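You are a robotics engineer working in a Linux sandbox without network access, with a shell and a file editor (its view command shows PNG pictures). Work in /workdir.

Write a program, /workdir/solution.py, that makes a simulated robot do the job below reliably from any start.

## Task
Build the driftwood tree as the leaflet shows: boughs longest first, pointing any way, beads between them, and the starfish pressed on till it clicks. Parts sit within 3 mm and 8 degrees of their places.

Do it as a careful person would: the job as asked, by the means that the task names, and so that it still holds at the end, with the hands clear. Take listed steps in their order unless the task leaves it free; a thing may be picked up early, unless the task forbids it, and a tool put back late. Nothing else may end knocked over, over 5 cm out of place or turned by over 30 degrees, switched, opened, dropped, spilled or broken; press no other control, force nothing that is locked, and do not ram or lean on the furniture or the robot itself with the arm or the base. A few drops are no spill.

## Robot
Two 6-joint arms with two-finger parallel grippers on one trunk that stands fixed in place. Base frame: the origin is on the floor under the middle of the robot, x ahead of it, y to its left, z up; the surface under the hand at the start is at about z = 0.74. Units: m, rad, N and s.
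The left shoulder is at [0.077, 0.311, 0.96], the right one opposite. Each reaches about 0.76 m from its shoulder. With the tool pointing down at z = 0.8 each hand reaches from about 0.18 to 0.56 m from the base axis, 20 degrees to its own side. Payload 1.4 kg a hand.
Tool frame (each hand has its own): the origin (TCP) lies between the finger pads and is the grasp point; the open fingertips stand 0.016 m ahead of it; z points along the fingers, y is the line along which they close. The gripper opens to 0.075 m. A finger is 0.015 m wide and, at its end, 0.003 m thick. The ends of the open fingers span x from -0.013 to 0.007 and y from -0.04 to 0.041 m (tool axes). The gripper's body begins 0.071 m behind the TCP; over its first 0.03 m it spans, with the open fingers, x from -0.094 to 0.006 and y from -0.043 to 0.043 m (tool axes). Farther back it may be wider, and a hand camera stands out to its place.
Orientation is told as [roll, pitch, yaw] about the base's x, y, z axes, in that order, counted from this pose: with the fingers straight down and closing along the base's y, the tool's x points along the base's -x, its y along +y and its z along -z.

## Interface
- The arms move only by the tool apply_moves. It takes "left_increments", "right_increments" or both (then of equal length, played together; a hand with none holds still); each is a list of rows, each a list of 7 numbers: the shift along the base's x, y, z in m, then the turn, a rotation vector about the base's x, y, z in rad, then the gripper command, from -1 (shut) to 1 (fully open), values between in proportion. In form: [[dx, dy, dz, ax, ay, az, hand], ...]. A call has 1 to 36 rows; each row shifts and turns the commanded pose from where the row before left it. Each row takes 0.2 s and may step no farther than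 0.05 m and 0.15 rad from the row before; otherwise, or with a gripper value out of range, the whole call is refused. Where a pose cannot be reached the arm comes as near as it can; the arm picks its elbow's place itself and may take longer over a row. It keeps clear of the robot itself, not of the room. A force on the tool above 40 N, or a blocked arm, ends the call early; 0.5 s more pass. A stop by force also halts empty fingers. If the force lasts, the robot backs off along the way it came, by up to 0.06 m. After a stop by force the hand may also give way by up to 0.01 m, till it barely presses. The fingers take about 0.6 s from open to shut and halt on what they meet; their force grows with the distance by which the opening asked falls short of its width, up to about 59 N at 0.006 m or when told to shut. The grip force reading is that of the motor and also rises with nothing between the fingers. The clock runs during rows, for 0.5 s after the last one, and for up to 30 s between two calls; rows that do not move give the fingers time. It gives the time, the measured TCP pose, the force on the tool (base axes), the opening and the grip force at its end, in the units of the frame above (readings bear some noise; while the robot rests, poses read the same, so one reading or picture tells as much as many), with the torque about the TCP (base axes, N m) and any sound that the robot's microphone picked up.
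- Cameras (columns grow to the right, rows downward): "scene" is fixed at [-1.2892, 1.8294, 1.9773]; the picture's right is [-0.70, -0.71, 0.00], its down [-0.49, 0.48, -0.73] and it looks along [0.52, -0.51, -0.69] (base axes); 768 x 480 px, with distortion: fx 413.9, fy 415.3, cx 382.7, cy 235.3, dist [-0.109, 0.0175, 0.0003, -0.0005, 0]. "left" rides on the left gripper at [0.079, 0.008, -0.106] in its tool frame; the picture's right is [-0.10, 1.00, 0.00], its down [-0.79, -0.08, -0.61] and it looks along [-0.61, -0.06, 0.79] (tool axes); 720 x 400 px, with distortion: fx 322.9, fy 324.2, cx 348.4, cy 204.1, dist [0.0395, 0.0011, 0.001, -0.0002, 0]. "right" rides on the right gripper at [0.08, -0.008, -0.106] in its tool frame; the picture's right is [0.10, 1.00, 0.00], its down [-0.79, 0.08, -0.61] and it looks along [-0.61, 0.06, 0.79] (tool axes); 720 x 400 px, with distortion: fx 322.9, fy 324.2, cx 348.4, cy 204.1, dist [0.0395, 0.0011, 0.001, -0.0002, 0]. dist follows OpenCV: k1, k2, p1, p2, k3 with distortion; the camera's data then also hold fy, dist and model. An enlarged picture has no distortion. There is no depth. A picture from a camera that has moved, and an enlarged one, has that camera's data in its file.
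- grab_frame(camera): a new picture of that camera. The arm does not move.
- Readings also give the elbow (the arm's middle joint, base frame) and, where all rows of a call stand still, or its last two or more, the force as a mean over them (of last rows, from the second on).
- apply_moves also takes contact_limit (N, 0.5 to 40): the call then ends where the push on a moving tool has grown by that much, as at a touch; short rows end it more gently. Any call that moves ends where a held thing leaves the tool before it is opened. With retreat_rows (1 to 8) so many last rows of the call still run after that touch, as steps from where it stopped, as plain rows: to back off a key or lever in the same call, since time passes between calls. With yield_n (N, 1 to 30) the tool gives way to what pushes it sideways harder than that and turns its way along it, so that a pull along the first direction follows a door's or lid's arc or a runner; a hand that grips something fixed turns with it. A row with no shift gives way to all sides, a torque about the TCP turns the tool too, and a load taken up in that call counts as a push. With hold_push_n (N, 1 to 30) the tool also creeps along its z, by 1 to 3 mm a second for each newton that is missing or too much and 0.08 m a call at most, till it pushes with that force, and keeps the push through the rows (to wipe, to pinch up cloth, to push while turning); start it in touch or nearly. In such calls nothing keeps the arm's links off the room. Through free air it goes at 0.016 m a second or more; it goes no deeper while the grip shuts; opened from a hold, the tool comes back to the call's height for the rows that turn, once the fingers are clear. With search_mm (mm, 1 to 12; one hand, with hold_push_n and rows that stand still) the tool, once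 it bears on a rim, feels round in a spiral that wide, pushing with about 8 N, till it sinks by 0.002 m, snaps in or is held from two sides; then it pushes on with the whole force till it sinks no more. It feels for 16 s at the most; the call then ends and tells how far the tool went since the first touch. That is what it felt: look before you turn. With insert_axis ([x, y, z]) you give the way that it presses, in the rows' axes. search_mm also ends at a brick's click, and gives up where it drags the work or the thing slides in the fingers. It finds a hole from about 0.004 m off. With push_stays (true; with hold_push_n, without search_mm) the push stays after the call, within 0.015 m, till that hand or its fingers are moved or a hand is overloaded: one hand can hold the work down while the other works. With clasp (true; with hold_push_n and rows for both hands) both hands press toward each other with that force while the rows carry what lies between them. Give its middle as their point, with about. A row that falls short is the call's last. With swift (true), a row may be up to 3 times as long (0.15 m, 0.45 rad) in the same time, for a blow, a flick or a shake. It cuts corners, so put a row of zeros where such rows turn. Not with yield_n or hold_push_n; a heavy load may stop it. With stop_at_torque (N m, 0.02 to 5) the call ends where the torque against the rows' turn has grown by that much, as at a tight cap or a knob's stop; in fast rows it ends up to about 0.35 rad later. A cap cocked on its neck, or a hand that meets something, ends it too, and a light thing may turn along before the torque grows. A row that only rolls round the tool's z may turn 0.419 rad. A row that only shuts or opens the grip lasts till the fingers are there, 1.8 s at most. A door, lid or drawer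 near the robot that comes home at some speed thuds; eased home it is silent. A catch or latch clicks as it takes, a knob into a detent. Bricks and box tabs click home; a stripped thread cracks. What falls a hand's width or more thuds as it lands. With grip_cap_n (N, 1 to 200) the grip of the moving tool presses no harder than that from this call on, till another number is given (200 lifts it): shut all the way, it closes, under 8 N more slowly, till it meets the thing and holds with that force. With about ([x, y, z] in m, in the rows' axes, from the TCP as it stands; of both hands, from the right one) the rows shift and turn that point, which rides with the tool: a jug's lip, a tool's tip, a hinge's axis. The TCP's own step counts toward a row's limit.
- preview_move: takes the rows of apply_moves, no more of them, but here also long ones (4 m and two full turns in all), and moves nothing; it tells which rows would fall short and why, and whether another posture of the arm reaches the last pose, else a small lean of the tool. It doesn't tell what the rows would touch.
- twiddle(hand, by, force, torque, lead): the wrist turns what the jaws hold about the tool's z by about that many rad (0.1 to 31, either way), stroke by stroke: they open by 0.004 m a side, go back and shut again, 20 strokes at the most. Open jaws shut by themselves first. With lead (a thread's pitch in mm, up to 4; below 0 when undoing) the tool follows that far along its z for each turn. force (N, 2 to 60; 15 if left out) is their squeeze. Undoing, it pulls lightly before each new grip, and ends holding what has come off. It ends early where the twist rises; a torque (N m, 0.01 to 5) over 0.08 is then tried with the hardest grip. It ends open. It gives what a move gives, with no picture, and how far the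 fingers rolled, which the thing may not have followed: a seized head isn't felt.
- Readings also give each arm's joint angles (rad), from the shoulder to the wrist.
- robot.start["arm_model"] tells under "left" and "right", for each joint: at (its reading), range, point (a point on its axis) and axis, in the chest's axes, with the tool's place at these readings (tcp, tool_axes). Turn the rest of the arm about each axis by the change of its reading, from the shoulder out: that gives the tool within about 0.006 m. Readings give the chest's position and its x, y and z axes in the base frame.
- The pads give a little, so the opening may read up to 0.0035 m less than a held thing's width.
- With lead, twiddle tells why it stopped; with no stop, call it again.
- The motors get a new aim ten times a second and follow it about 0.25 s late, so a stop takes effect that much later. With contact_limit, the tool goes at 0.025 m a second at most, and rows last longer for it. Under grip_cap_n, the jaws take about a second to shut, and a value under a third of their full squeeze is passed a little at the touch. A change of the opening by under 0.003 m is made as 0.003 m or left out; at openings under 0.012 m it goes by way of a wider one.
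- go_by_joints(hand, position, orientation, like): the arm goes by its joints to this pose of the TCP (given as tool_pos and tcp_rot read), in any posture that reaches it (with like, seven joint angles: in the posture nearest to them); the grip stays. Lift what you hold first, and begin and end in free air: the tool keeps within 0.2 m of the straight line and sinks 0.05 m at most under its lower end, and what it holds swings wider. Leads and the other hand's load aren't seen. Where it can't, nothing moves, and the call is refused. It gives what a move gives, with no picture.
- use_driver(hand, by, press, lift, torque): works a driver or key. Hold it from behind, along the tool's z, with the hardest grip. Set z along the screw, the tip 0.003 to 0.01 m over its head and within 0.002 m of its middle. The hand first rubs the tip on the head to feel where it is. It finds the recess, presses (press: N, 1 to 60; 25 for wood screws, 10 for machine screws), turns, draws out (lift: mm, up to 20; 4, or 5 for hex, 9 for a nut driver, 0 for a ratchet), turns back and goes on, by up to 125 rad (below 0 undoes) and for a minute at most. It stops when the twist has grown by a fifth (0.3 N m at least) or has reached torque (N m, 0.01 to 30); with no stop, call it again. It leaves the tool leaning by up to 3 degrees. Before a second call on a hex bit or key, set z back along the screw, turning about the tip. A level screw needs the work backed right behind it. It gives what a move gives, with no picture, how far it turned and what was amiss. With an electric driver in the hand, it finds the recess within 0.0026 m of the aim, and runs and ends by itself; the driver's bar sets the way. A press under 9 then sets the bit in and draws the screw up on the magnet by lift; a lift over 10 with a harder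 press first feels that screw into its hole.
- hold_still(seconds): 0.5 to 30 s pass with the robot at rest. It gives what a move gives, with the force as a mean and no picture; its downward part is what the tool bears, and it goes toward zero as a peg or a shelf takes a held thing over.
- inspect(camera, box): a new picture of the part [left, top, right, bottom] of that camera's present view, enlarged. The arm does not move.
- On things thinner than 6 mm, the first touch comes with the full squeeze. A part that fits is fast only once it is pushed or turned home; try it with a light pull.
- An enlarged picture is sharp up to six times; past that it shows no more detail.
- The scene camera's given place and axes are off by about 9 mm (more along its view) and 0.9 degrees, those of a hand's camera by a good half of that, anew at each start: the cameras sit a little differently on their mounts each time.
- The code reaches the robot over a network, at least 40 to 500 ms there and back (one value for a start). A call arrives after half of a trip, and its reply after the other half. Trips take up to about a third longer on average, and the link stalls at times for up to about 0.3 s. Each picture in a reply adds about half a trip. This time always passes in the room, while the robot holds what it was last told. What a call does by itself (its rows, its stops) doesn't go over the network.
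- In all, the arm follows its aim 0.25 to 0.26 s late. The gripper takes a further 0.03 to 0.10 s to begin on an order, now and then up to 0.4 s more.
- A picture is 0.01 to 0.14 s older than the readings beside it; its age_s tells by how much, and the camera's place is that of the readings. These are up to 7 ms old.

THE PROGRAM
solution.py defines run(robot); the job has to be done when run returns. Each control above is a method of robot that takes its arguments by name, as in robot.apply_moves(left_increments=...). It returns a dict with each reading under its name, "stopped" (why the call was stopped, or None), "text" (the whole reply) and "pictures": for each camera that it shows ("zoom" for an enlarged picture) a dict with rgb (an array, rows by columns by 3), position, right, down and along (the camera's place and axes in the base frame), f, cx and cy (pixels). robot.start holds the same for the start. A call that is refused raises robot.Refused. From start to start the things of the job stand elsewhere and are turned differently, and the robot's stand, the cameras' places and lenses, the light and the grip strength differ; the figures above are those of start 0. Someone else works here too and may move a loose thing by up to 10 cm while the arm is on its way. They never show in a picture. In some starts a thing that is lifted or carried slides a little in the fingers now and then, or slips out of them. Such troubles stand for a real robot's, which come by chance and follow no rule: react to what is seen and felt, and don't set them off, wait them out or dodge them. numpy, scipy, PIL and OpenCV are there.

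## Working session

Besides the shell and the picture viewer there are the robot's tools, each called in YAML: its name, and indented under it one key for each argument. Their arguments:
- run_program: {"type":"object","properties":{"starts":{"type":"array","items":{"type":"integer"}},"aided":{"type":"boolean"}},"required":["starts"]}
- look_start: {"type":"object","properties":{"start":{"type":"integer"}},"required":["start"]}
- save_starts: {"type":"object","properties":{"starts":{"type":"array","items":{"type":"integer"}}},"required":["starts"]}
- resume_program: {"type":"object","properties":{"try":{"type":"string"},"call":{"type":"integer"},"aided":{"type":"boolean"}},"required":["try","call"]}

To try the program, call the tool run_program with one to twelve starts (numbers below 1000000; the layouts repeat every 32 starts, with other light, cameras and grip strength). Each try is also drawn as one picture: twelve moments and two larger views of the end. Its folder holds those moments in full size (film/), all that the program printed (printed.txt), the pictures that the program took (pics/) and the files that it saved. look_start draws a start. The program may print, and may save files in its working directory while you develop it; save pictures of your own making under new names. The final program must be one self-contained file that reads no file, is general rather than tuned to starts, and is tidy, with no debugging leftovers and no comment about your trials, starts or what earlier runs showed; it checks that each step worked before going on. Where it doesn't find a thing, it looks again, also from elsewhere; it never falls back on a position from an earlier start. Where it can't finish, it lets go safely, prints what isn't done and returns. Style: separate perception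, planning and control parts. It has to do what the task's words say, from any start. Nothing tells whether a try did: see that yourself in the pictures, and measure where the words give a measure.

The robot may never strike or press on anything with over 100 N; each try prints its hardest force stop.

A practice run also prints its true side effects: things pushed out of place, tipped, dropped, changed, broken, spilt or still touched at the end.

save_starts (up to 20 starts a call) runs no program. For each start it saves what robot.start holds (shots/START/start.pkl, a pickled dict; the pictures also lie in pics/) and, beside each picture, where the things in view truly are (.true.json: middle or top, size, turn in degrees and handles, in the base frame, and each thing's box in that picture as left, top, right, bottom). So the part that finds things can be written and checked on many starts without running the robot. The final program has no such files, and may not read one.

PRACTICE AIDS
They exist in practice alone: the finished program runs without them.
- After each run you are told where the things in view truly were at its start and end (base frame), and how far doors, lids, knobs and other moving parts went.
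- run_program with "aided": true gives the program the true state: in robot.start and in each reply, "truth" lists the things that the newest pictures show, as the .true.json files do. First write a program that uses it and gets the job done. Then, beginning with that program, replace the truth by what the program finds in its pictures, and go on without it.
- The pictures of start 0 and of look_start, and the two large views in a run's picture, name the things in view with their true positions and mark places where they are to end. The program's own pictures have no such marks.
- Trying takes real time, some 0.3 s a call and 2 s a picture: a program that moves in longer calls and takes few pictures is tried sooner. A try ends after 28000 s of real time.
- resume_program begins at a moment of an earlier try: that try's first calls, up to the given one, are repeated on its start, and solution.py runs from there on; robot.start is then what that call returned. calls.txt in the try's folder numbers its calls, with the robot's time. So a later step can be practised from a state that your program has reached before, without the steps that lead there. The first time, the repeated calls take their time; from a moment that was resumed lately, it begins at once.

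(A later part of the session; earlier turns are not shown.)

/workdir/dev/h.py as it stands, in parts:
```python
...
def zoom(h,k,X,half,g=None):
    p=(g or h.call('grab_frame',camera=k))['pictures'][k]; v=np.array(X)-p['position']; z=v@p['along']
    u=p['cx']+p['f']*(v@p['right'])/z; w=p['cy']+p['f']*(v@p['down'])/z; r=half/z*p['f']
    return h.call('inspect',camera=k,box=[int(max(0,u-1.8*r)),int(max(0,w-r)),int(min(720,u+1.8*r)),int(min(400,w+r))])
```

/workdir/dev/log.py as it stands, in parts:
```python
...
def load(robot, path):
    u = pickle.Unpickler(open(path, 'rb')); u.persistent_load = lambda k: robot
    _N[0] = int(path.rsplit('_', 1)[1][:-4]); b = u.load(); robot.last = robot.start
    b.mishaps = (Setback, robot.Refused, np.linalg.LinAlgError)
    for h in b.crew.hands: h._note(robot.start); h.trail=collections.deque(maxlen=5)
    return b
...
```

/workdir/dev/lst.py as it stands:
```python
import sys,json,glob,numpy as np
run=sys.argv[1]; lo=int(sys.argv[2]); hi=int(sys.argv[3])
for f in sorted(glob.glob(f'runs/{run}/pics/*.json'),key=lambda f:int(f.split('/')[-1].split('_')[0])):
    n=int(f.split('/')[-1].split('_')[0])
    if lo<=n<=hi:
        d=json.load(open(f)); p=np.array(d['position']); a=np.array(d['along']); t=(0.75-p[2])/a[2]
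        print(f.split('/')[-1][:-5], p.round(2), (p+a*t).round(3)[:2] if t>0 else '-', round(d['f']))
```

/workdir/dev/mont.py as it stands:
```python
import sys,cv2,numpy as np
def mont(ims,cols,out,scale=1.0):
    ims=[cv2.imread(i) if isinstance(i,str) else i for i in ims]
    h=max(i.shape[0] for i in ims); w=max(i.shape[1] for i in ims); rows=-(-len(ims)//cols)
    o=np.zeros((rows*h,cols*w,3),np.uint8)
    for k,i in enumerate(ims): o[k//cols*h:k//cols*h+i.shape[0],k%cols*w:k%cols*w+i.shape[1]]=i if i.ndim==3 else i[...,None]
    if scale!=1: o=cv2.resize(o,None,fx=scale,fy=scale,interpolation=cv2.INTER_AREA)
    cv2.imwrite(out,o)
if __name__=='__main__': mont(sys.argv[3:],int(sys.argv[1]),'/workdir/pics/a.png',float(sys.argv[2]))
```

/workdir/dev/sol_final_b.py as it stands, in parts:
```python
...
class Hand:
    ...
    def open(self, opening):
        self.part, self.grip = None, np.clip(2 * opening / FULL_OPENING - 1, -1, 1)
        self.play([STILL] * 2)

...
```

View /workdir/pics/a.png

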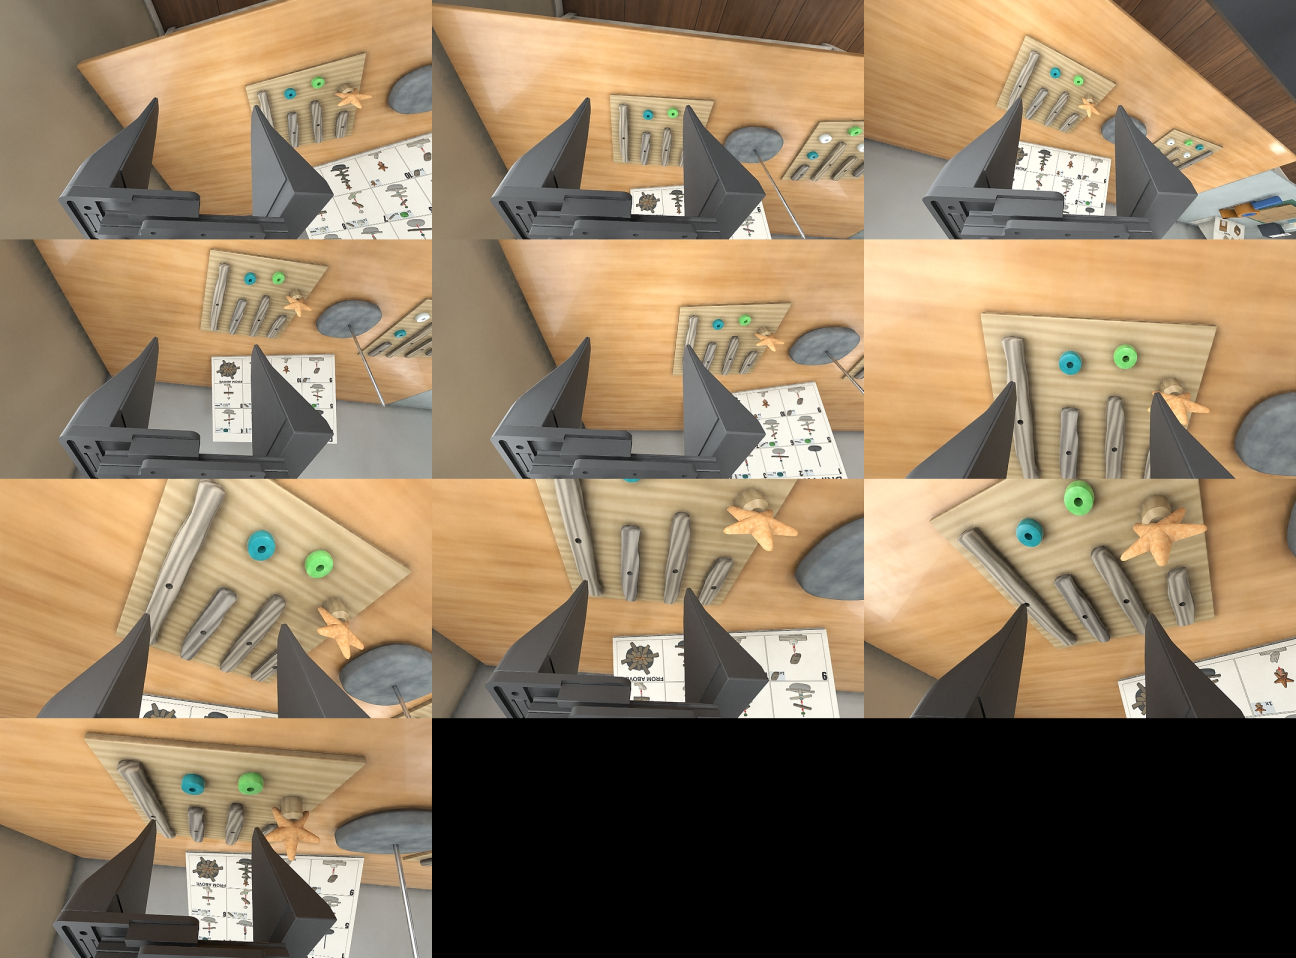

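```bash
cd /workdir; python dev/lst.py 058_start26 500 720 | awk '{printf "%s | ", $0; if (NR%2==0) print ""}'
```

```text
502_zoom [ 0.4  -0.08  0.86] [ 1.012 -0.096] 943 | 511_zoom [ 0.52 -0.15  0.89] - 1436 | 
513_zoom [ 0.23 -0.01  0.87] - 1658 | 520_zoom [0.31 0.02 1.05] [1.867 0.479] 926 | 
523_zoom [0.37 0.36 0.94] [0.571 0.388] 701 | 526_zoom [0.33 0.37 0.86] [0.686 0.419] 893 | 
537_zoom [ 0.51 -0.12  0.91] - 1206 | 539_zoom [ 0.23 -0.01  0.87] - 1747 | 
546_zoom [0.32 0.02 1.06] [1.922 0.488] 927 | 549_zoom [0.47 0.28 0.92] [0.711 0.272] 701 | 
552_zoom [0.45 0.28 0.85] [0.826 0.29 ] 841 | 562_zoom [ 0.52 -0.15  0.89] - 1391 | 
564_zoom [ 0.23 -0.01  0.87] - 1617 | 571_zoom [0.32 0.02 1.08] [2.022 0.523] 921 | 
573_zoom [0.35 0.16 1.06] [0.618 0.015] 564 | 575_zoom [0.3  0.12 1.02] [ 0.578 -0.019] 559 | 
579_zoom [ 0.43 -0.1   0.95] [0.705 0.077] 732 | 581_zoom [ 0.42 -0.07  0.86] [0.753 0.057] 709 | 
583_zoom [ 0.49 -0.15  0.87] [0.691 0.215] 800 | 586_zoom [ 0.35 -0.01  0.97] [ 0.738 -0.077] 934 | 
588_zoom [0.29 0.11 0.85] [ 5.102 -2.61 ] 1342 | 590_zoom [ 0.39 -0.05  0.87] [ 0.765 -0.037] 811 | 
592_zoom [0.34 0.18 0.98] [ 0.839 -0.074] 676 | 594_zoom [0.34 0.25 0.99] [0.563 0.185] 416 | 
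596_zoom [ 0.4  -0.1   0.97] [0.602 0.319] 586 | 598_zoom [0.37 0.27 0.95] [0.62  0.068] 705 | 
600_zoom [0.39 0.3  0.9 ] [0.636 0.003] 781 | 603_zoom [0.28 0.09 0.94] [0.924 0.36 ] 1127 | 
605_zoom [0.28 0.1  0.94] [0.878 0.32 ] 1117 | 609_zoom [0.45 0.25 1.  ] [0.736 0.186] 456 | 
611_zoom [0.55 0.2  0.88] [1.168 0.058] 1448 | 613_zoom [0.55 0.3  0.88] [ 1.207 -0.154] 1597 | 
615_zoom [0.29 0.09 0.95] [ 0.738 -0.032] 1047 | 617_zoom [0.39 0.28 0.89] [ 0.64  -0.192] 1280 | 
619_zoom [0.28 0.03 0.88] [0.835 0.007] 1291 | 622_zoom [ 0.36 -0.08  0.96] [0.687 0.188] 879 | 
624_zoom [0.28 0.02 0.85] [1.211 0.177] 1326 | 626_zoom [ 0.49 -0.14  0.85] [0.601 0.375] 1023 | 
628_zoom [ 0.38 -0.09  0.96] [0.531 0.22 ] 515 | 631_zoom [0.32 0.22 0.96] [0.664 0.097] 851 | 
633_zoom [0.39 0.3  0.89] [0.623 0.03 ] 781 | 635_zoom [0.29 0.11 0.92] [0.768 0.187] 1231 | 
639_zoom [0.27 0.09 0.93] [0.889 0.35 ] 1146 | 641_zoom [0.28 0.11 0.94] [0.853 0.314] 1098 | 
643_zoom [ 0.4  -0.1   0.85] - 1398 | 646_zoom [0.23 0.14 0.99] [ 0.376 -0.036] 462 | 
648_zoom [ 0.49 -0.12  0.93] [0.792 0.324] 520 | 650_zoom [ 0.36 -0.16  0.96] [ 0.561 -0.048] 456 | 
653_zoom [0.32 0.03 0.99] [0.613 0.496] 629 | 656_zoom [0.34 0.25 0.94] [ 0.829 -0.057] 1089 | 
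658_zoom [0.46 0.31 0.89] [ 0.693 -0.124] 998 | 660_zoom [0.3  0.01 0.89] [1.481 0.335] 1459 | 
663_zoom [ 0.52 -0.13  0.94] [0.667 0.527] 1359 | 665_zoom [ 0.53 -0.11  0.9 ] [0.659 0.623] 1342 | 
667_zoom [ 0.57 -0.11  0.86] [0.593 1.552] 1118 | 671_zoom [0.46 0.33 0.97] [0.564 0.061] 741 | 
673_zoom [0.35 0.26 0.96] [0.657 0.088] 799 | 675_zoom [0.4  0.31 0.89] [0.651 0.025] 795 | 
677_zoom [0.28 0.1  0.9 ] [0.907 0.226] 1373 | 681_zoom [0.28 0.14 0.93] [0.909 0.292] 1232 | 
683_zoom [0.27 0.11 0.91] [0.98  0.351] 1304 | 685_zoom [0.24 0.19 0.88] [2.131 0.258] 1478 | 
688_zoom [0.33 0.23 1.  ] [0.675 0.106] 544 | 690_zoom [0.34 0.25 0.99] [0.56  0.184] 412 | 
692_zoom [0.45 0.25 0.99] [0.728 0.189] 449 | 694_zoom [0.55 0.21 0.89] [1.195 0.06 ] 1434 | 
696_zoom [0.55 0.3  0.87] [ 1.208 -0.147] 1597 | 698_zoom [0.29 0.13 1.03] [ 0.601 -0.028] 572 | 
701_zoom [ 0.42 -0.09  0.96] [0.7   0.088] 728 | 703_zoom [ 0.39 -0.07  0.89] [0.799 0.09 ] 758 | 
705_zoom [ 0.48 -0.15  0.88] [0.687 0.238] 800 | 709_zoom [ 0.35 -0.    0.97] [ 0.745 -0.072] 934 | 
711_zoom [0.29 0.11 0.89] [ 1.189 -0.406] 1349 | 713_zoom [ 0.36 -0.04  0.9 ] [ 0.817 -0.03 ] 948 | 
716_zoom [ 0.41 -0.08  0.98] [0.669 0.534] 709 | 718_zoom [0.37 0.28 0.95] [0.65  0.079] 737 | 
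720_zoom [0.4  0.31 0.9 ] [0.652 0.027] 771 | 
```

```bash
cd /workdir; P=runs/058_start26/pics; python dev/mont.py 4 0.45 $(for n in 088 090 092 097 100 102 573 575 579 581 583 586 588 590 592 594 596 598 600 603; do echo $P/${n}_zoom.png; done)
```

```text
(no output)
```

View /workdir/pics/a.png

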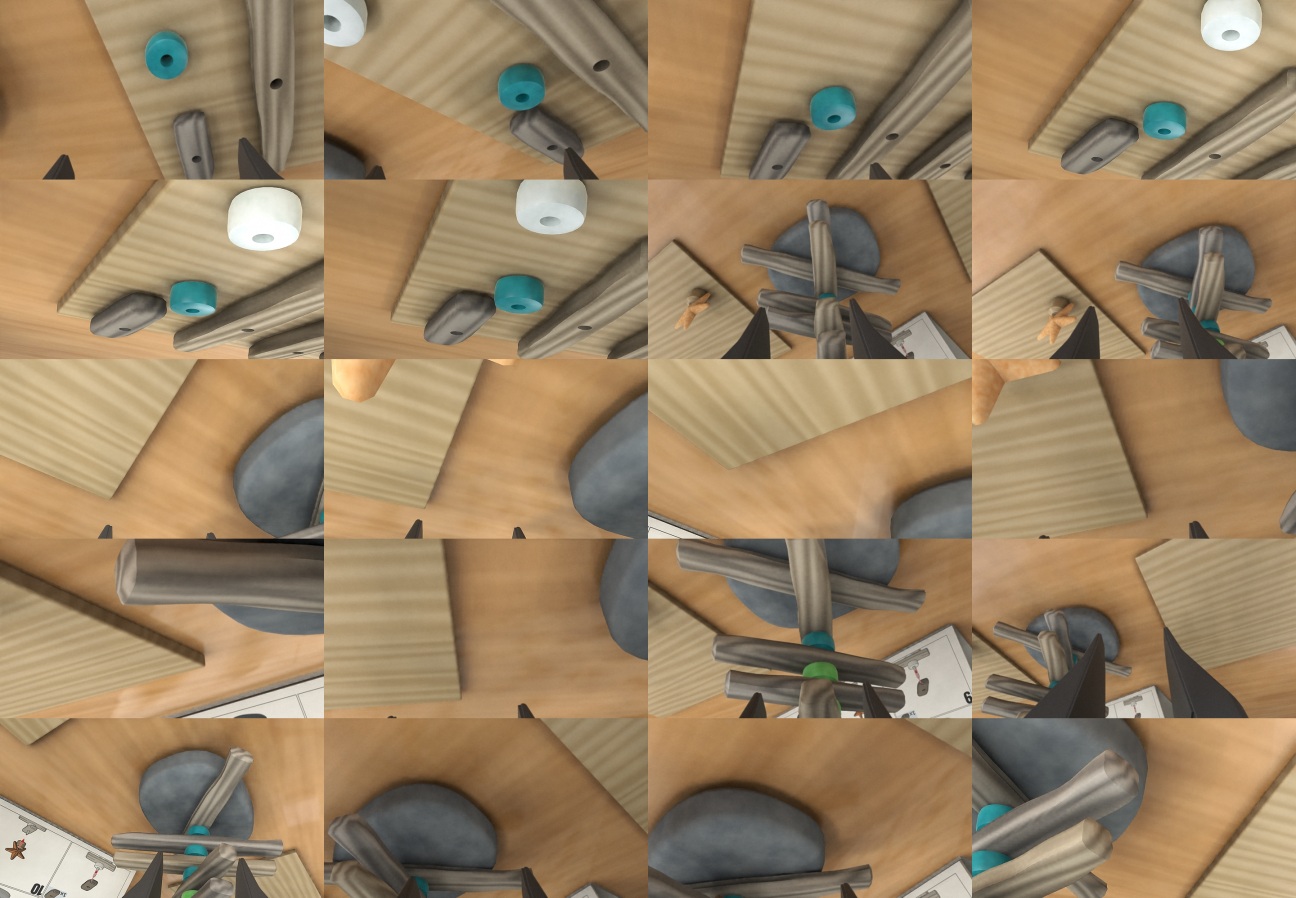

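```bash
cd /workdir; cat > dev/sees.py <<'E'
import sys,json,glob,numpy as np
run=sys.argv[1]; P=np.array(eval(sys.argv[2])); fmin=float(sys.argv[3])
out=[]
for f in sorted(glob.glob(f'runs/{run}/pics/*zoom.json'),key=lambda f:int(f.split('/')[-1].split('_')[0])):
    n=int(f.split('/')[-1].split('_')[0]); d=json.load(open(f)); v=P-np.array(d['position']); z=v@d['along']
    if z>0:
        u=d['cx']+d['f']*(v@d['right'])/z; w=d['cy']+d['f']*(v@d['down'])/z
        if 200<u<520 and 80<w<320 and d['f']/z>fmin: out.append(n)
print(out)
E
python dev/sees.py 058_start26 "[0.318,0.028,0.748]" 2500; python dev/sees.py 058_start26 "[0.459,-0.08,0.77]" 2500
```

```text
[]
[820, 823, 825, 828, 830, 832, 884, 886, 888, 891, 893, 895, 902, 904, 906, 910, 912, 914, 1101, 1103, 1105, 1108, 1110, 1112, 1179, 1181, 1183, 1186, 1188, 1190, 1197, 1199, 1201, 1204, 1206, 1208, 1397, 1399, 1401, 1404, 1406, 1408, 1460, 1462, 1464, 1467, 1469, 1471, 1478, 1480, 1482, 1485, 1487, 1489, 1750, 1752, 1754, 1757, 1759, 1761, 2174, 2176, 2181, 2183, 2185, 2236, 2238, 2240, 2243, 2245, 2247, 2254, 2256, 2258, 2262, 2264, 2266, 2449, 2451, 2453, 2456, 2458, 2460, 2631, 2633, 2635, 2639, 2641, 2643, 2709, 2711, 2713, 2716, 2718, 2720, 2727, 2729, 2731, 2734, 2736, 2738, 2923, 2925, 2930, 2932, 2934, 2986, 2988, 2990, 2993, 2995, 2997, 3004, 3006, 3008, 3011, 3013, 3015, 3220, 3222, 3224, 3228, 3230, 3232, 3244, 3246, 3248, 3251, 3253, 3255, 3321, 3323, 3325, 3328, 3330, 3332, 3339, 3341, 3343, 3346, 3348, 3350, 3535, 3537, 3542, 3544, 3546]
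```

```bash
cd /workdir; P=runs/058_start26/pics; ls $P | sort -n | tail -3; python dev/mont.py 4 0.45 $(for n in 820 823 825 828 884 1101 1179 1397 1750 2174 2449 2631 2923 3220 3535 3544; do echo $P/${n}_zoom.png; done)
```

```text
3586_zoom.png
3588_zoom.json
3588_zoom.png
```

View /workdir/pics/a.png

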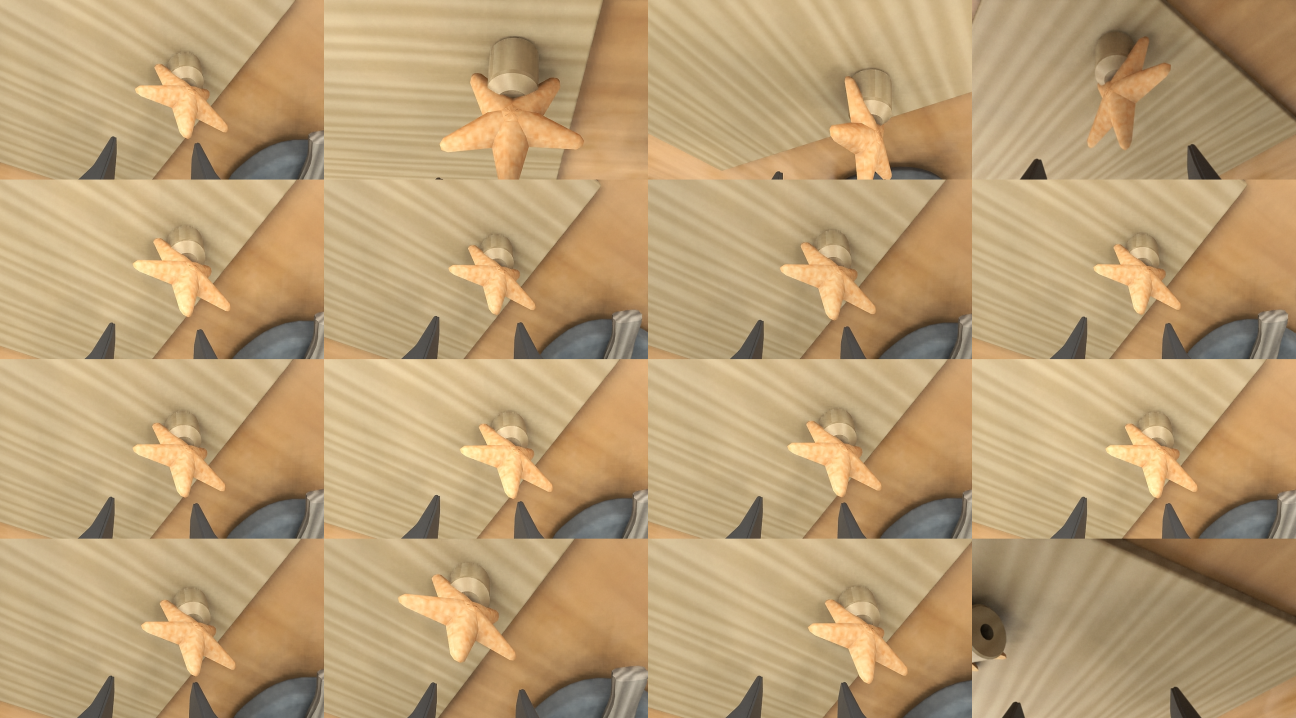

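```bash
cd /workdir
cat src/a_base.py | head -330
```

```text
"""Builds the driftwood tree with a two-armed robot.

One hand takes a part and threads it on the rod while the other hand's camera watches from the side.
A part that cannot be taken to the rod as it lies is first laid down elsewhere.
Sections: constants, geometry, perception, planning, control, the job. Units: m, rad, N.
"""
import collections
import functools
import itertools
from dataclasses import dataclass, field, replace

import cv2
import numpy as np
from scipy import ndimage, optimize
from scipy.sparse import csgraph
from scipy.spatial.transform import Rotation

# ======================================================================================
# Constants: the kit as its leaflet lists it, and the hand
# ======================================================================================

DEG = np.pi / 180
UP = np.array([0.0, 0.0, 1.0])
SIDES = ("left", "right")

WORK_MIDDLE = np.array([0.46, 0.05, 0.75])  # the part of the table that the hands can reach
WORK_HALF = (0.28, 0.65)
TABLE_Z = 0.740
BOARD_Z = 0.748
STONE_Z = 0.770
STONE_RADIUS = 0.074
ROD_TOP = 0.985
ROD_RADIUS = 0.003
ROD_CONE = 0.006
ROD_FLAT = 0.001
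HOLE_RADIUS = 0.0037
BEAD_RADIUS = 0.012
BEAD_HEIGHT = 0.012
BOUGH_HEIGHT = 0.014
BOUGH_LENGTHS = (0.200, 0.181, 0.162, 0.143, 0.124, 0.105, 0.086, 0.067)
BEAD_COLOURS = ("teal", "teal", "teal", "green", "green", "white", "white")
ORDER = [kind for colour in (*BEAD_COLOURS, "star") for kind in ("bough", colour)]

# The starfish's frame: its origin is the star's middle, z points away from the socket, x stands on the star's faces.
STAR_RADIUS = 0.0345
STAR_NOTCH = 0.013
STAR_TIP_WIDTH = 0.006
STAR_THICKNESS = 0.005
STAR_EDGES = (0.0, 0.003)  # between these two depths along x lies the rounded rim that shows as its outline
STAR_SHOULDER = 0.012  # the height of the side arms' upper edges
STAR_GRIP = np.array([0.0, 0.0, -0.026])  # between the ends of the two lower arms
SOCKET_RADIUS = 0.012
SOCKET_MOUTH = -0.037
SOCKET_SHOULDER = -0.018

FULL_OPENING = 0.075
FINGER_LENGTH = 0.087
FINGERTIP = np.array([0.006, 0.0, 0.016])  # the corner of a finger's end that faces the hand's camera
FINGERTIP_HALF_THICKNESS = 0.0012


class Setback(Exception):
    """A step has not worked."""


# ======================================================================================
# Geometry
# ======================================================================================

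def unit(vector):
    return vector / np.linalg.norm(vector, axis=-1, keepdims=True)


def turn(rotation_vector):
    return cv2.Rodrigues(np.asarray(rotation_vector, float))[0]


def turn_between(start, end):
    """The rotation vector, in the base's axes, that takes the axes `start` to the axes `end`."""
    return Rotation.from_matrix(end @ start.T).as_rotvec()


def wrap(angle, period=2 * np.pi):
    return (angle + period / 2) % period - period / 2


def level(heading):
    """The level unit vector that points this way."""
    return np.array([np.cos(heading), np.sin(heading), 0.0])


def bearing(vector):
    return np.arctan2(vector[1], vector[0])


def angle_about(axis, start, end):
    start, end = start - axis * (axis @ start), end - axis * (axis @ end)
    return np.arctan2(axis @ np.cross(start, end), start @ end)


FINGERS_DOWN = np.diag([-1.0, 1.0, -1.0])


def tool_axes(heading, pitch, roll=0.0):
    """Tool axes with the camera looking along `heading` and the fingers raised forward from straight down."""
    return turn([0, 0, heading]) @ turn([roll, 0, 0]) @ turn([0, -pitch, 0]) @ FINGERS_DOWN


@dataclass(frozen=True)
class Pose:
    p: np.ndarray
    R: np.ndarray

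    @staticmethod
    def placing(point, place, axes):
        """The pose with these axes that brings `point` of its own frame to `place`."""
        return Pose(place - axes @ point, axes)

    def __matmul__(self, other):
        if isinstance(other, Pose):
            return Pose(self @ other.p, self.R @ other.R)
        return np.asarray(other) @ self.R.T + self.p

    def inverse(self):
        return Pose(-self.R.T @ self.p, self.R.T)

    def local(self, points):
        return (np.asarray(points) - self.p) @ self.R

    def shifted(self, shift):
        return Pose(self.p + shift, self.R)

    def is_near(self, other, distance, angle):
        return np.linalg.norm(other.p - self.p) < distance and np.linalg.norm(turn_between(self.R, other.R)) < angle

    def way_to(self, goal, step, angle):
        """Evenly spaced poses up to and including `goal`."""
        shift, spin = goal.p - self.p, turn_between(self.R, goal.R)
        count = int(max(np.linalg.norm(shift) / step, np.linalg.norm(spin) / angle)) + 1
        return [Pose(self.p + shift * k, turn(spin * k) @ self.R) for k in np.arange(1, count + 1) / count]


def corners(centre, half):
    """The eight corners of an upright box."""
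    return centre + np.array(list(itertools.product((-1, 1), repeat=3))) * half


def block(start, end, radius, bottom, top):
    """An obstacle: all between two heights that lies within `radius` of a level line."""
    return np.array([*start[:2], *end[:2], radius, bottom, top])


def shrunk(blocks, by):
    return np.asarray(blocks) + [0, 0, 0, 0, -by, by, -by]


TRUNK = [block([0.065, -0.42], [0.065, 0.42], 0.1, 0.0, 0.843),  # with the room that the robot keeps round it
         *(block([0.06, y], [0.06, y], 0.06, 0.0, 1.0) for y in (0.3, -0.3))]


def row_of_balls(start, end, radius, spacing):
    count = int(np.linalg.norm(np.subtract(end, start)) / spacing) + 2
    return np.column_stack([np.linspace(start, end, count), np.full(count, radius)])


def read_pose(reply, side):
    axes = Rotation.from_euler("xyz", reply[side + "_tcp_rot"]).as_matrix() @ FINGERS_DOWN
    return Pose(np.array(reply[side + "_tool_pos"], float), axes)


def picture_pose(picture):
    axes = Rotation.from_matrix(np.column_stack([picture["right"], picture["down"], picture["along"]]))
    return Pose(np.array(picture["position"], float), axes.as_matrix())


class Arm:
    """One arm's kinematics, and the errors that lie between its readings and its true pose."""

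    JOINTS = [0, 1, 3, 4, 5, 6]
    MIDDLE = np.array([0.0, 0.3, 1.3, 1.0, np.pi / 2, 0.0])
    LEAST_BEND = 33 * DEG  # of the elbow; the readings of a straighter arm cannot be trusted
    STIFFNESS = np.array([80.0, 80.0, 80.0, 11.0, 11.0, 11.0])  # N m per radian by which a joint lags its aim
    DROOP = 0.016  # of a wrist joint that bears the whole hand; the readings do not show it
    ERROR_SPREAD = np.r_[np.array([0.5, 1.4, 1.4, 2.0, 1.0, 1.5]) * DEG,  # the joints' offsets
                         np.full(3, 0.5 * DEG), 0.006, 0.004, 0.006,  # the camera's turn and shift on its mount
                         0.004, 0.008, 0.007, 0.007, 0.007, 0.005,  # the joints' gains
                         0.008, 0.004, 0.003, 0.003, 0.01]  # the shoulder's shift and lean

    def __init__(self, start, side):
        model, chest = start["arm_model"][side], np.array(start["chest position"])
        self.side = side
        self.at = np.array(model["at"])[self.JOINTS]
        self.limits = np.array(model["range"])[self.JOINTS]
        self.points = np.array(model["point"])[self.JOINTS] + chest
        self.axes = unit(np.array(model["axis"])[self.JOINTS])
        self.tool = Pose(np.array(model["tcp"]) + chest, Rotation.from_matrix(np.array(model["tool_axes"]).T).as_matrix())
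        self.shoulder = self.points[0]
        self.wrist = self.points[5] + self.axes[5] * (self.axes[5] @ (self.points[4] - self.points[5]))
        self.wrist_in_tool = self.tool.local(self.wrist)
        picture = start["pictures"][side]
        self.told_mount = read_pose(start, side).inverse() @ picture_pose(picture)
        self.lens = np.array([picture["f"], picture["cx"], picture["cy"]])
        self.frame_size = np.array(picture["rgb"].shape[1::-1])
        self.errors = np.zeros(len(self.ERROR_SPREAD))

    @property
    def mount(self):
        return Pose(self.told_mount.p + self.errors[9:12], turn(self.errors[6:9]) @ self.told_mount.R)

    @property
    def misplacement(self):
        """Takes the arm from where it is told to stand to where it truly does."""
        return Pose.placing(self.shoulder, self.shoulder + self.errors[18:21], turn([*self.errors[21:], 0]))

    def chain(self, joints):
        """The tool's pose and the places of the joints at these joint angles."""
        shift, axes, places = np.zeros(3), np.eye(3), []
        for point, axis, angle in zip(self.points, self.axes, joints - self.at):
            places.append(axes @ point + shift)
            axes = axes @ turn(axis * angle)
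            shift = places[-1] - axes @ point
        return Pose(shift, axes) @ self.tool, np.array(places)

    def joints_at(self, pose):
        """The joint angles for this pose of the tool, limits aside; None if it is too far away."""
        motion = pose @ self.tool.inverse()
        change = np.zeros(6)
        wrist = motion @ self.wrist - self.shoulder
        change[0] = angle_about(self.axes[0], self.wrist - self.shoulder, wrist)
        back = turn(-self.axes[0] * change[0])
        wrist, spin, hinge = back @ wrist + self.shoulder, back @ motion.R, self.axes[1]
        sense = np.sign(self.axes[4] @ np.cross(hinge, self.axes[5]))
        pitch = angle_about(hinge, self.axes[4], sense * np.cross(hinge, spin @ self.axes[5]))
        span = wrist - turn(hinge * pitch) @ (self.wrist - self.points[3]) - self.points[1]
        upper, fore = self.points[2] - self.points[1], self.points[3] - self.points[2]
        cosine = (span @ span - upper @ upper - fore @ fore) / (2 * np.linalg.norm(upper) * np.linalg.norm(fore))
        if abs(cosine) >= 1:
            return None
        change[2] = np.arccos(cosine) - angle_about(hinge, upper, fore)
        change[1] = angle_about(hinge, upper + turn(hinge * change[2]) @ fore, span)
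        change[3] = pitch - change[1] - change[2]
        spin = turn(-hinge * pitch) @ spin
        change[4] = angle_about(self.axes[4], self.axes[5], spin @ self.axes[5])
        spin = turn(-self.axes[4] * change[4]) @ spin
        change[5] = angle_about(self.axes[5], self.axes[4], spin @ self.axes[4])
        middle = self.limits.mean(1)
        return middle + wrap(self.at + change - middle)

    def slack(self, pose):
        """How far the nearest joint is from its end when the tool truly has this pose."""
        joints = self.joints_at(self.misplacement.inverse() @ pose)
        if joints is None:
            return -1.0
        joints = joints - self.offsets(joints)
        return min(np.min(joints - self.limits[:, 0]), np.min(self.limits[:, 1] - joints), joints[2] - self.LEAST_BEND)

    def offsets(self, joints):
        pitch = np.pi - joints[1:4].sum()
        load = np.array([0, 0, 0, np.sin(pitch) * np.sin(joints[4]), np.cos(pitch) * np.cos(joints[4]), 0])
        return self.errors[:6] + self.errors[12:18] * (joints - self.MIDDLE) + self.DROOP * load

    def lag_under(self, joints, force):
        """By how much the joints have to be aimed past their places for the tool to push with this force."""
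        levers = np.array([self.chain(joints + change)[0].p - self.chain(joints)[0].p for change in 1e-4 * np.eye(6)]) / 1e-4
        return levers @ force / self.STIFFNESS

    def _offset(self, pose, joints, offsets):
        return self.chain(joints + offsets)[0] @ self.chain(joints)[0].inverse() @ pose

    def true_pose(self, reading, joints):
        return self.misplacement @ self._offset(reading, joints, self.offsets(joints))

    def reading_at(self, pose):
        """What the arm reads when the tool truly has this pose."""
        pose = self.misplacement.inverse() @ pose
        joints = self.joints_at(pose)
        return pose if joints is None else self._offset(pose, joints, -self.offsets(joints - self.offsets(joints)))

    def aimed(self, target, heading, elevation, distance, below=16 * DEG):
        """The tool pose whose camera looks down on `target`, which shows `below` its line of sight."""
        sight = self.mount.R[:, 2]
        pitch = np.pi / 2 - elevation - np.arctan2(-sight[0], sight[2]) + below
        place = target - distance * (level(heading) * np.cos(elevation) - UP * np.sin(elevation))
        return Pose.placing(self.mount.p, place, tool_axes(heading, pitch))
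```

```bash
cd /workdir; cat src/g_control.py
```

```text
# ======================================================================================
# Control
# ======================================================================================

GENTLE, BRISK = 0.002, 0.007  # by how much one row's step may differ from the step before
STILL = np.zeros(6)
FEELING = 3.0  # the force with which a hand feels for what it is to press
GOOD_GRIPS = {"bough": (0.018, 0.03), "star": (0.03, 0.052), "star's arm": (0.006, 0.016), "bead": (0.0203, 0.027)}  # openings


def eased(poses, pace):
    """Poses along the same way, one for each row, whose steps grow and shrink smoothly."""
    shifts = [b.p - a.p for a, b in zip(poses, poses[1:])]
    spins = [turn_between(a.R, b.R) for a, b in zip(poses, poses[1:])]
    ends = np.cumsum([0] + [max(np.linalg.norm(shift), 0.25 * np.linalg.norm(spin), 1e-6) for shift, spin in zip(shifts, spins)])
    count = int(np.pi * max(np.sqrt(ends[-1] / 2 / pace), ends[-1] / 0.07)) + 1
    stations = np.interp(ends[-1] * (1 - np.cos(np.arange(1, count + 1) * np.pi / count)) / 2, ends, np.arange(len(ends)))
    pieces = np.minimum(stations.astype(int), len(shifts) - 1)
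    return [Pose(poses[i].p + shifts[i] * share, turn(spins[i] * share) @ poses[i].R) for i, share in zip(pieces, stations - pieces)]


class Hand:
    """Moves one arm, works its fingers and takes its camera's pictures. Poses are true poses."""

    def __init__(self, robot, side):
        self.robot, self.side = robot, side
        self.arm = Arm(robot.start, side)
        self.other = None
        self.grip = 1.0
        self.part = None
        self.held = None  # the pose of that part in the tool's frame
        self.grasp = None  # the tool's pose in that part's frame when the fingers had just closed
        self.trail = collections.deque(maxlen=5)  # where its latest legs through free air began
        self._note(robot.start)

    def _note(self, reply):
        self.reply, self.reading = reply, read_pose(reply, self.side)
        self.joints = np.array(reply[self.side + "_joint angles"])[Arm.JOINTS]
        self.opening = reply[self.side + "_gripper_width"]
        self.force = np.array(reply[self.side + "_contact_force"])

    @property
    def pose(self):
        return self.arm.true_pose(self.reading, self.joints)

    @property
    def shape(self):
        if self.part is None:
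            return Shape(self.arm, self.opening)
        balls = self.part.balls()
        return Shape(self.arm, self.opening, [np.column_stack([self.held @ balls[:, :3], balls[:, 3]])])

    @property
    def mouth(self):
        """The lower end of the held part's hole, in the tool's frame."""
        return self.held @ (-UP * self.part.height)

    @property
    def holds_well(self):
        is_by_arm = self.part.kind == "star" and self.held.inverse().p[2] > 0
        least, most = GOOD_GRIPS.get("star's arm" if is_by_arm else self.part.kind, GOOD_GRIPS["bead"])
        return least < self.opening < most

    @property
    def emptied(self):
        """Whether the fingers have lost the part that they had."""
        return self.part is not None and self.opening < 0.004

    def _send(self, steps, **options):
        rows = [[*map(float, step), float(self.grip)] for step in steps]
        reply = self.robot.apply_moves(**{self.side + "_increments": rows}, **options)
        self._note(reply)
        self.other._note(reply)
        for hand in (self, self.other):
            if hand.emptied:
                raise Setback(f"the {hand.part.kind} has slipped out of the {hand.side} hand")
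        return not (reply["stopped"] or "out of reach" in reply["text"])

    def play(self, steps, **options):
        """Plays shifts and turns. Tells whether they ran to their end."""
        ran = all(self._send(steps[first:first + 36], **options) for first in range(0, len(steps), 36))
        if not ran and self.part and not self.holds_well:
            self._send([STILL] * 3)  # a stop halts the fingers too; if they are empty, they close now
        return ran

    def follow(self, *legs, pace=GENTLE, **options):
        """Goes through the poses of each leg, and comes softly to rest at its end."""
        start = self.pose
        here, steps = self.arm.reading_at(start), []
        for leg in legs:
            for pose in eased([start, *leg], pace):
                for there in here.way_to(self.arm.reading_at(pose), 0.048, 0.145):
                    steps.append(np.r_[there.p - here.p, turn_between(here.R, there.R)])
                    here = there
            start = leg[-1]
        return self.play(steps + [STILL] * (1 if pace <= GENTLE else 3), **options)

    def move(self, goal, **options):
        return self.follow([goal], **options)

    def arrive(self, goal, tolerance, tries=4, leeway=0.0, **options):
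        """Moves to `goal`, and takes up what the soft joints have left of the way. It may be stopped within `leeway` of it."""
        for _ in range(tries):
            near = abs(goal.p - self.pose.p) < tolerance
            if near.all() and np.linalg.norm(turn_between(self.pose.R, goal.R)) < 1.2 * DEG:
                return
            if not self.move(goal.shifted(UP * (self.pose.p - goal.p) * near), **options):
                if np.linalg.norm(goal.p - self.pose.p) < leeway:
                    return
                raise Setback(f"the {self.side} hand was stopped on its way")

    def withdraw(self):
        """Draws the fingers back along their length, less far where the arm cannot fold any more."""
        poses = [self.pose.shifted(-self.pose.R[:, 2] * back) for back in (0.05, 0.04, 0.03, 0.02)]
        self.move(next((pose for pose in poses if self.arm.slack(pose) > 0), poses[-1]))

    def wiggle(self, goal):
        """Keeps the downward push, and goes twice round a small circle over `goal` to free what sticks."""
        middle = goal.shifted(UP * (self.pose.p - goal.p))
        circle = [middle.shifted(0.0035 * level(facing(goal) + angle)) for angle in np.arange(4, 21) * 45 * DEG]
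        return self.follow(circle + [middle], pace=GENTLE / 6)

    def _bear_down(self, anchor, pushes):
        """Goes through these downward pushes, one a row. The joints give way under them, so they are aimed past their places.
        What the tool has strayed sideways or turned from the reading `anchor` is taken up."""
        aims = [self.arm.chain(self.joints + self.arm.lag_under(self.joints, -UP * push))[0] for push in pushes]
        strayed = np.r_[(anchor.p - self.reading.p) * [1, 1, 0], turn_between(self.reading.R, anchor.R)]
        steps = [np.r_[b.p - a.p, turn_between(a.R, b.R)] + strayed / (len(aims) - 1) for a, b in zip(aims, aims[1:])]
        return self.play(steps + [STILL])

    def press(self, force):
        """Feels whether the tool rests on something. If so, presses down on that and lets up again.
        Tells whether it has been borne, and whether something clicked."""
        anchor = self.reading
        push = FEELING if self._bear_down(anchor, np.linspace(0, FEELING, 4)) else 0.0
        if anchor.p[2] - self.reading.p[2] > 0.015:
            return False, False
        is_let_up = self._bear_down(anchor, np.r_[np.linspace(push, force, 10), force, np.linspace(force, 0, 10)])
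        clicked = any(sound in self.reply["text"] for sound in ("click", "snap"))
        if not is_let_up and self.force[2] > FEELING:
            self._bear_down(anchor, np.linspace(self.force[2], 0, 10))
        return True, clicked

    def open(self, opening):
        self.part, self.grip = None, np.clip(2 * opening / FULL_OPENING - 1, -1, 1)
        self.play([STILL] * 2)

    def close_on(self, part, force):
        self.grip = -1.0
        self.play([STILL] * 2, grip_cap_n=force)
        held = self.pose.inverse() @ part.pose
        self.part, self.held = part, Pose(held.p * [1, 0, 1], held.R)  # the fingers have centred it
        self.grasp = self.held.inverse()

    def look(self, points=None):
        """A picture that takes in these points, or all that the camera sees."""
        low, high = np.zeros(2), self.arm.frame_size
        if points is not None:
            local = (self.pose @ self.arm.mount).local(points)
            pixels = local[:, :2] / np.maximum(local[:, 2:], 0.02) * self.arm.lens[0] + self.arm.lens[1:]
            low = np.clip(pixels.min(0), 0, self.arm.frame_size - [120, 66])
            high = np.clip(pixels.max(0), low + [120, 66], self.arm.frame_size)
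        reply = self.robot.inspect(camera=self.side, box=[int(edge) for edge in (*low, *high)])
        view = View(reply["pictures"]["zoom"], self.arm, self.joints, self.opening)
        self.reading = view.reading
        return view


class Crew:
    """Takes the two hands through free air, one at a time."""

    def __init__(self, robot, bench):
        self.bench = bench
        self.hands = left, right = [Hand(robot, side) for side in SIDES]
        left.other, right.other = right, left
        self.arms = [hand.arm for hand in self.hands]

    def hand_of(self, arm):
        return self.hands[self.arms.index(arm)]

    def nearest_first(self, place):
        """The hands that are free."""
        return sorted((hand for hand in self.hands if hand.part is None), key=lambda hand: np.linalg.norm(place - hand.arm.shoulder))

    def _travel(self, hand, goal):
        """Tells whether there was a free way."""
        blocks = hand.other.shape.blocks(hand.other.pose, 0.02)
        if clearance(hand.shape.at(goal), blocks) < 0.025:
            return False
        legs = plan_route(hand.shape, hand.pose, goal, blocks + self.bench.blocks(rod_margin=0.02), hand.trail)
        if legs is None:
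            return False
        hand.trail.extend([hand.pose] + [leg[-1] for leg in legs[:-1]])
        arrived = hand.follow(*legs, pace=BRISK / 2 if hand.part else BRISK)
        if hand.reply["stopped"]:
            raise Setback(f"the {hand.side} arm was stopped on its way")
        return arrived

    def reach(self, hand, goal):
        """Takes a hand to `goal` if there is a way. The other one makes room if it has to and is free."""
        return self._travel(hand, goal) or (hand.other.part is None and self._travel(hand.other, rest_pose(hand.other.side))
                                            and self._travel(hand, goal))

    def go(self, hand, goal):
        if not self.reach(hand, goal):
            raise Setback(f"the {hand.side} hand has no free way")

    def park(self, hand):
        if np.linalg.norm(hand.pose.p - rest_pose(hand.side).p) > 0.02:
            self.go(hand, rest_pose(hand.side))

    def look_at(self, hand, target, half, heading, elevation, distance):
        """A view of the box round `target`; None if the hand cannot get to a place for it."""
        blocks = self.bench.blocks(rod_margin=0.02) + (hand.other.shape.blocks(hand.other.pose, 0.04) if hand.other.part else [])
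        pose = viewpoint(hand.arm, target, heading, elevation, distance, blocks)
        if pose is None or not self.reach(hand, pose):
            return None
        return hand.look(corners(target, half))
```

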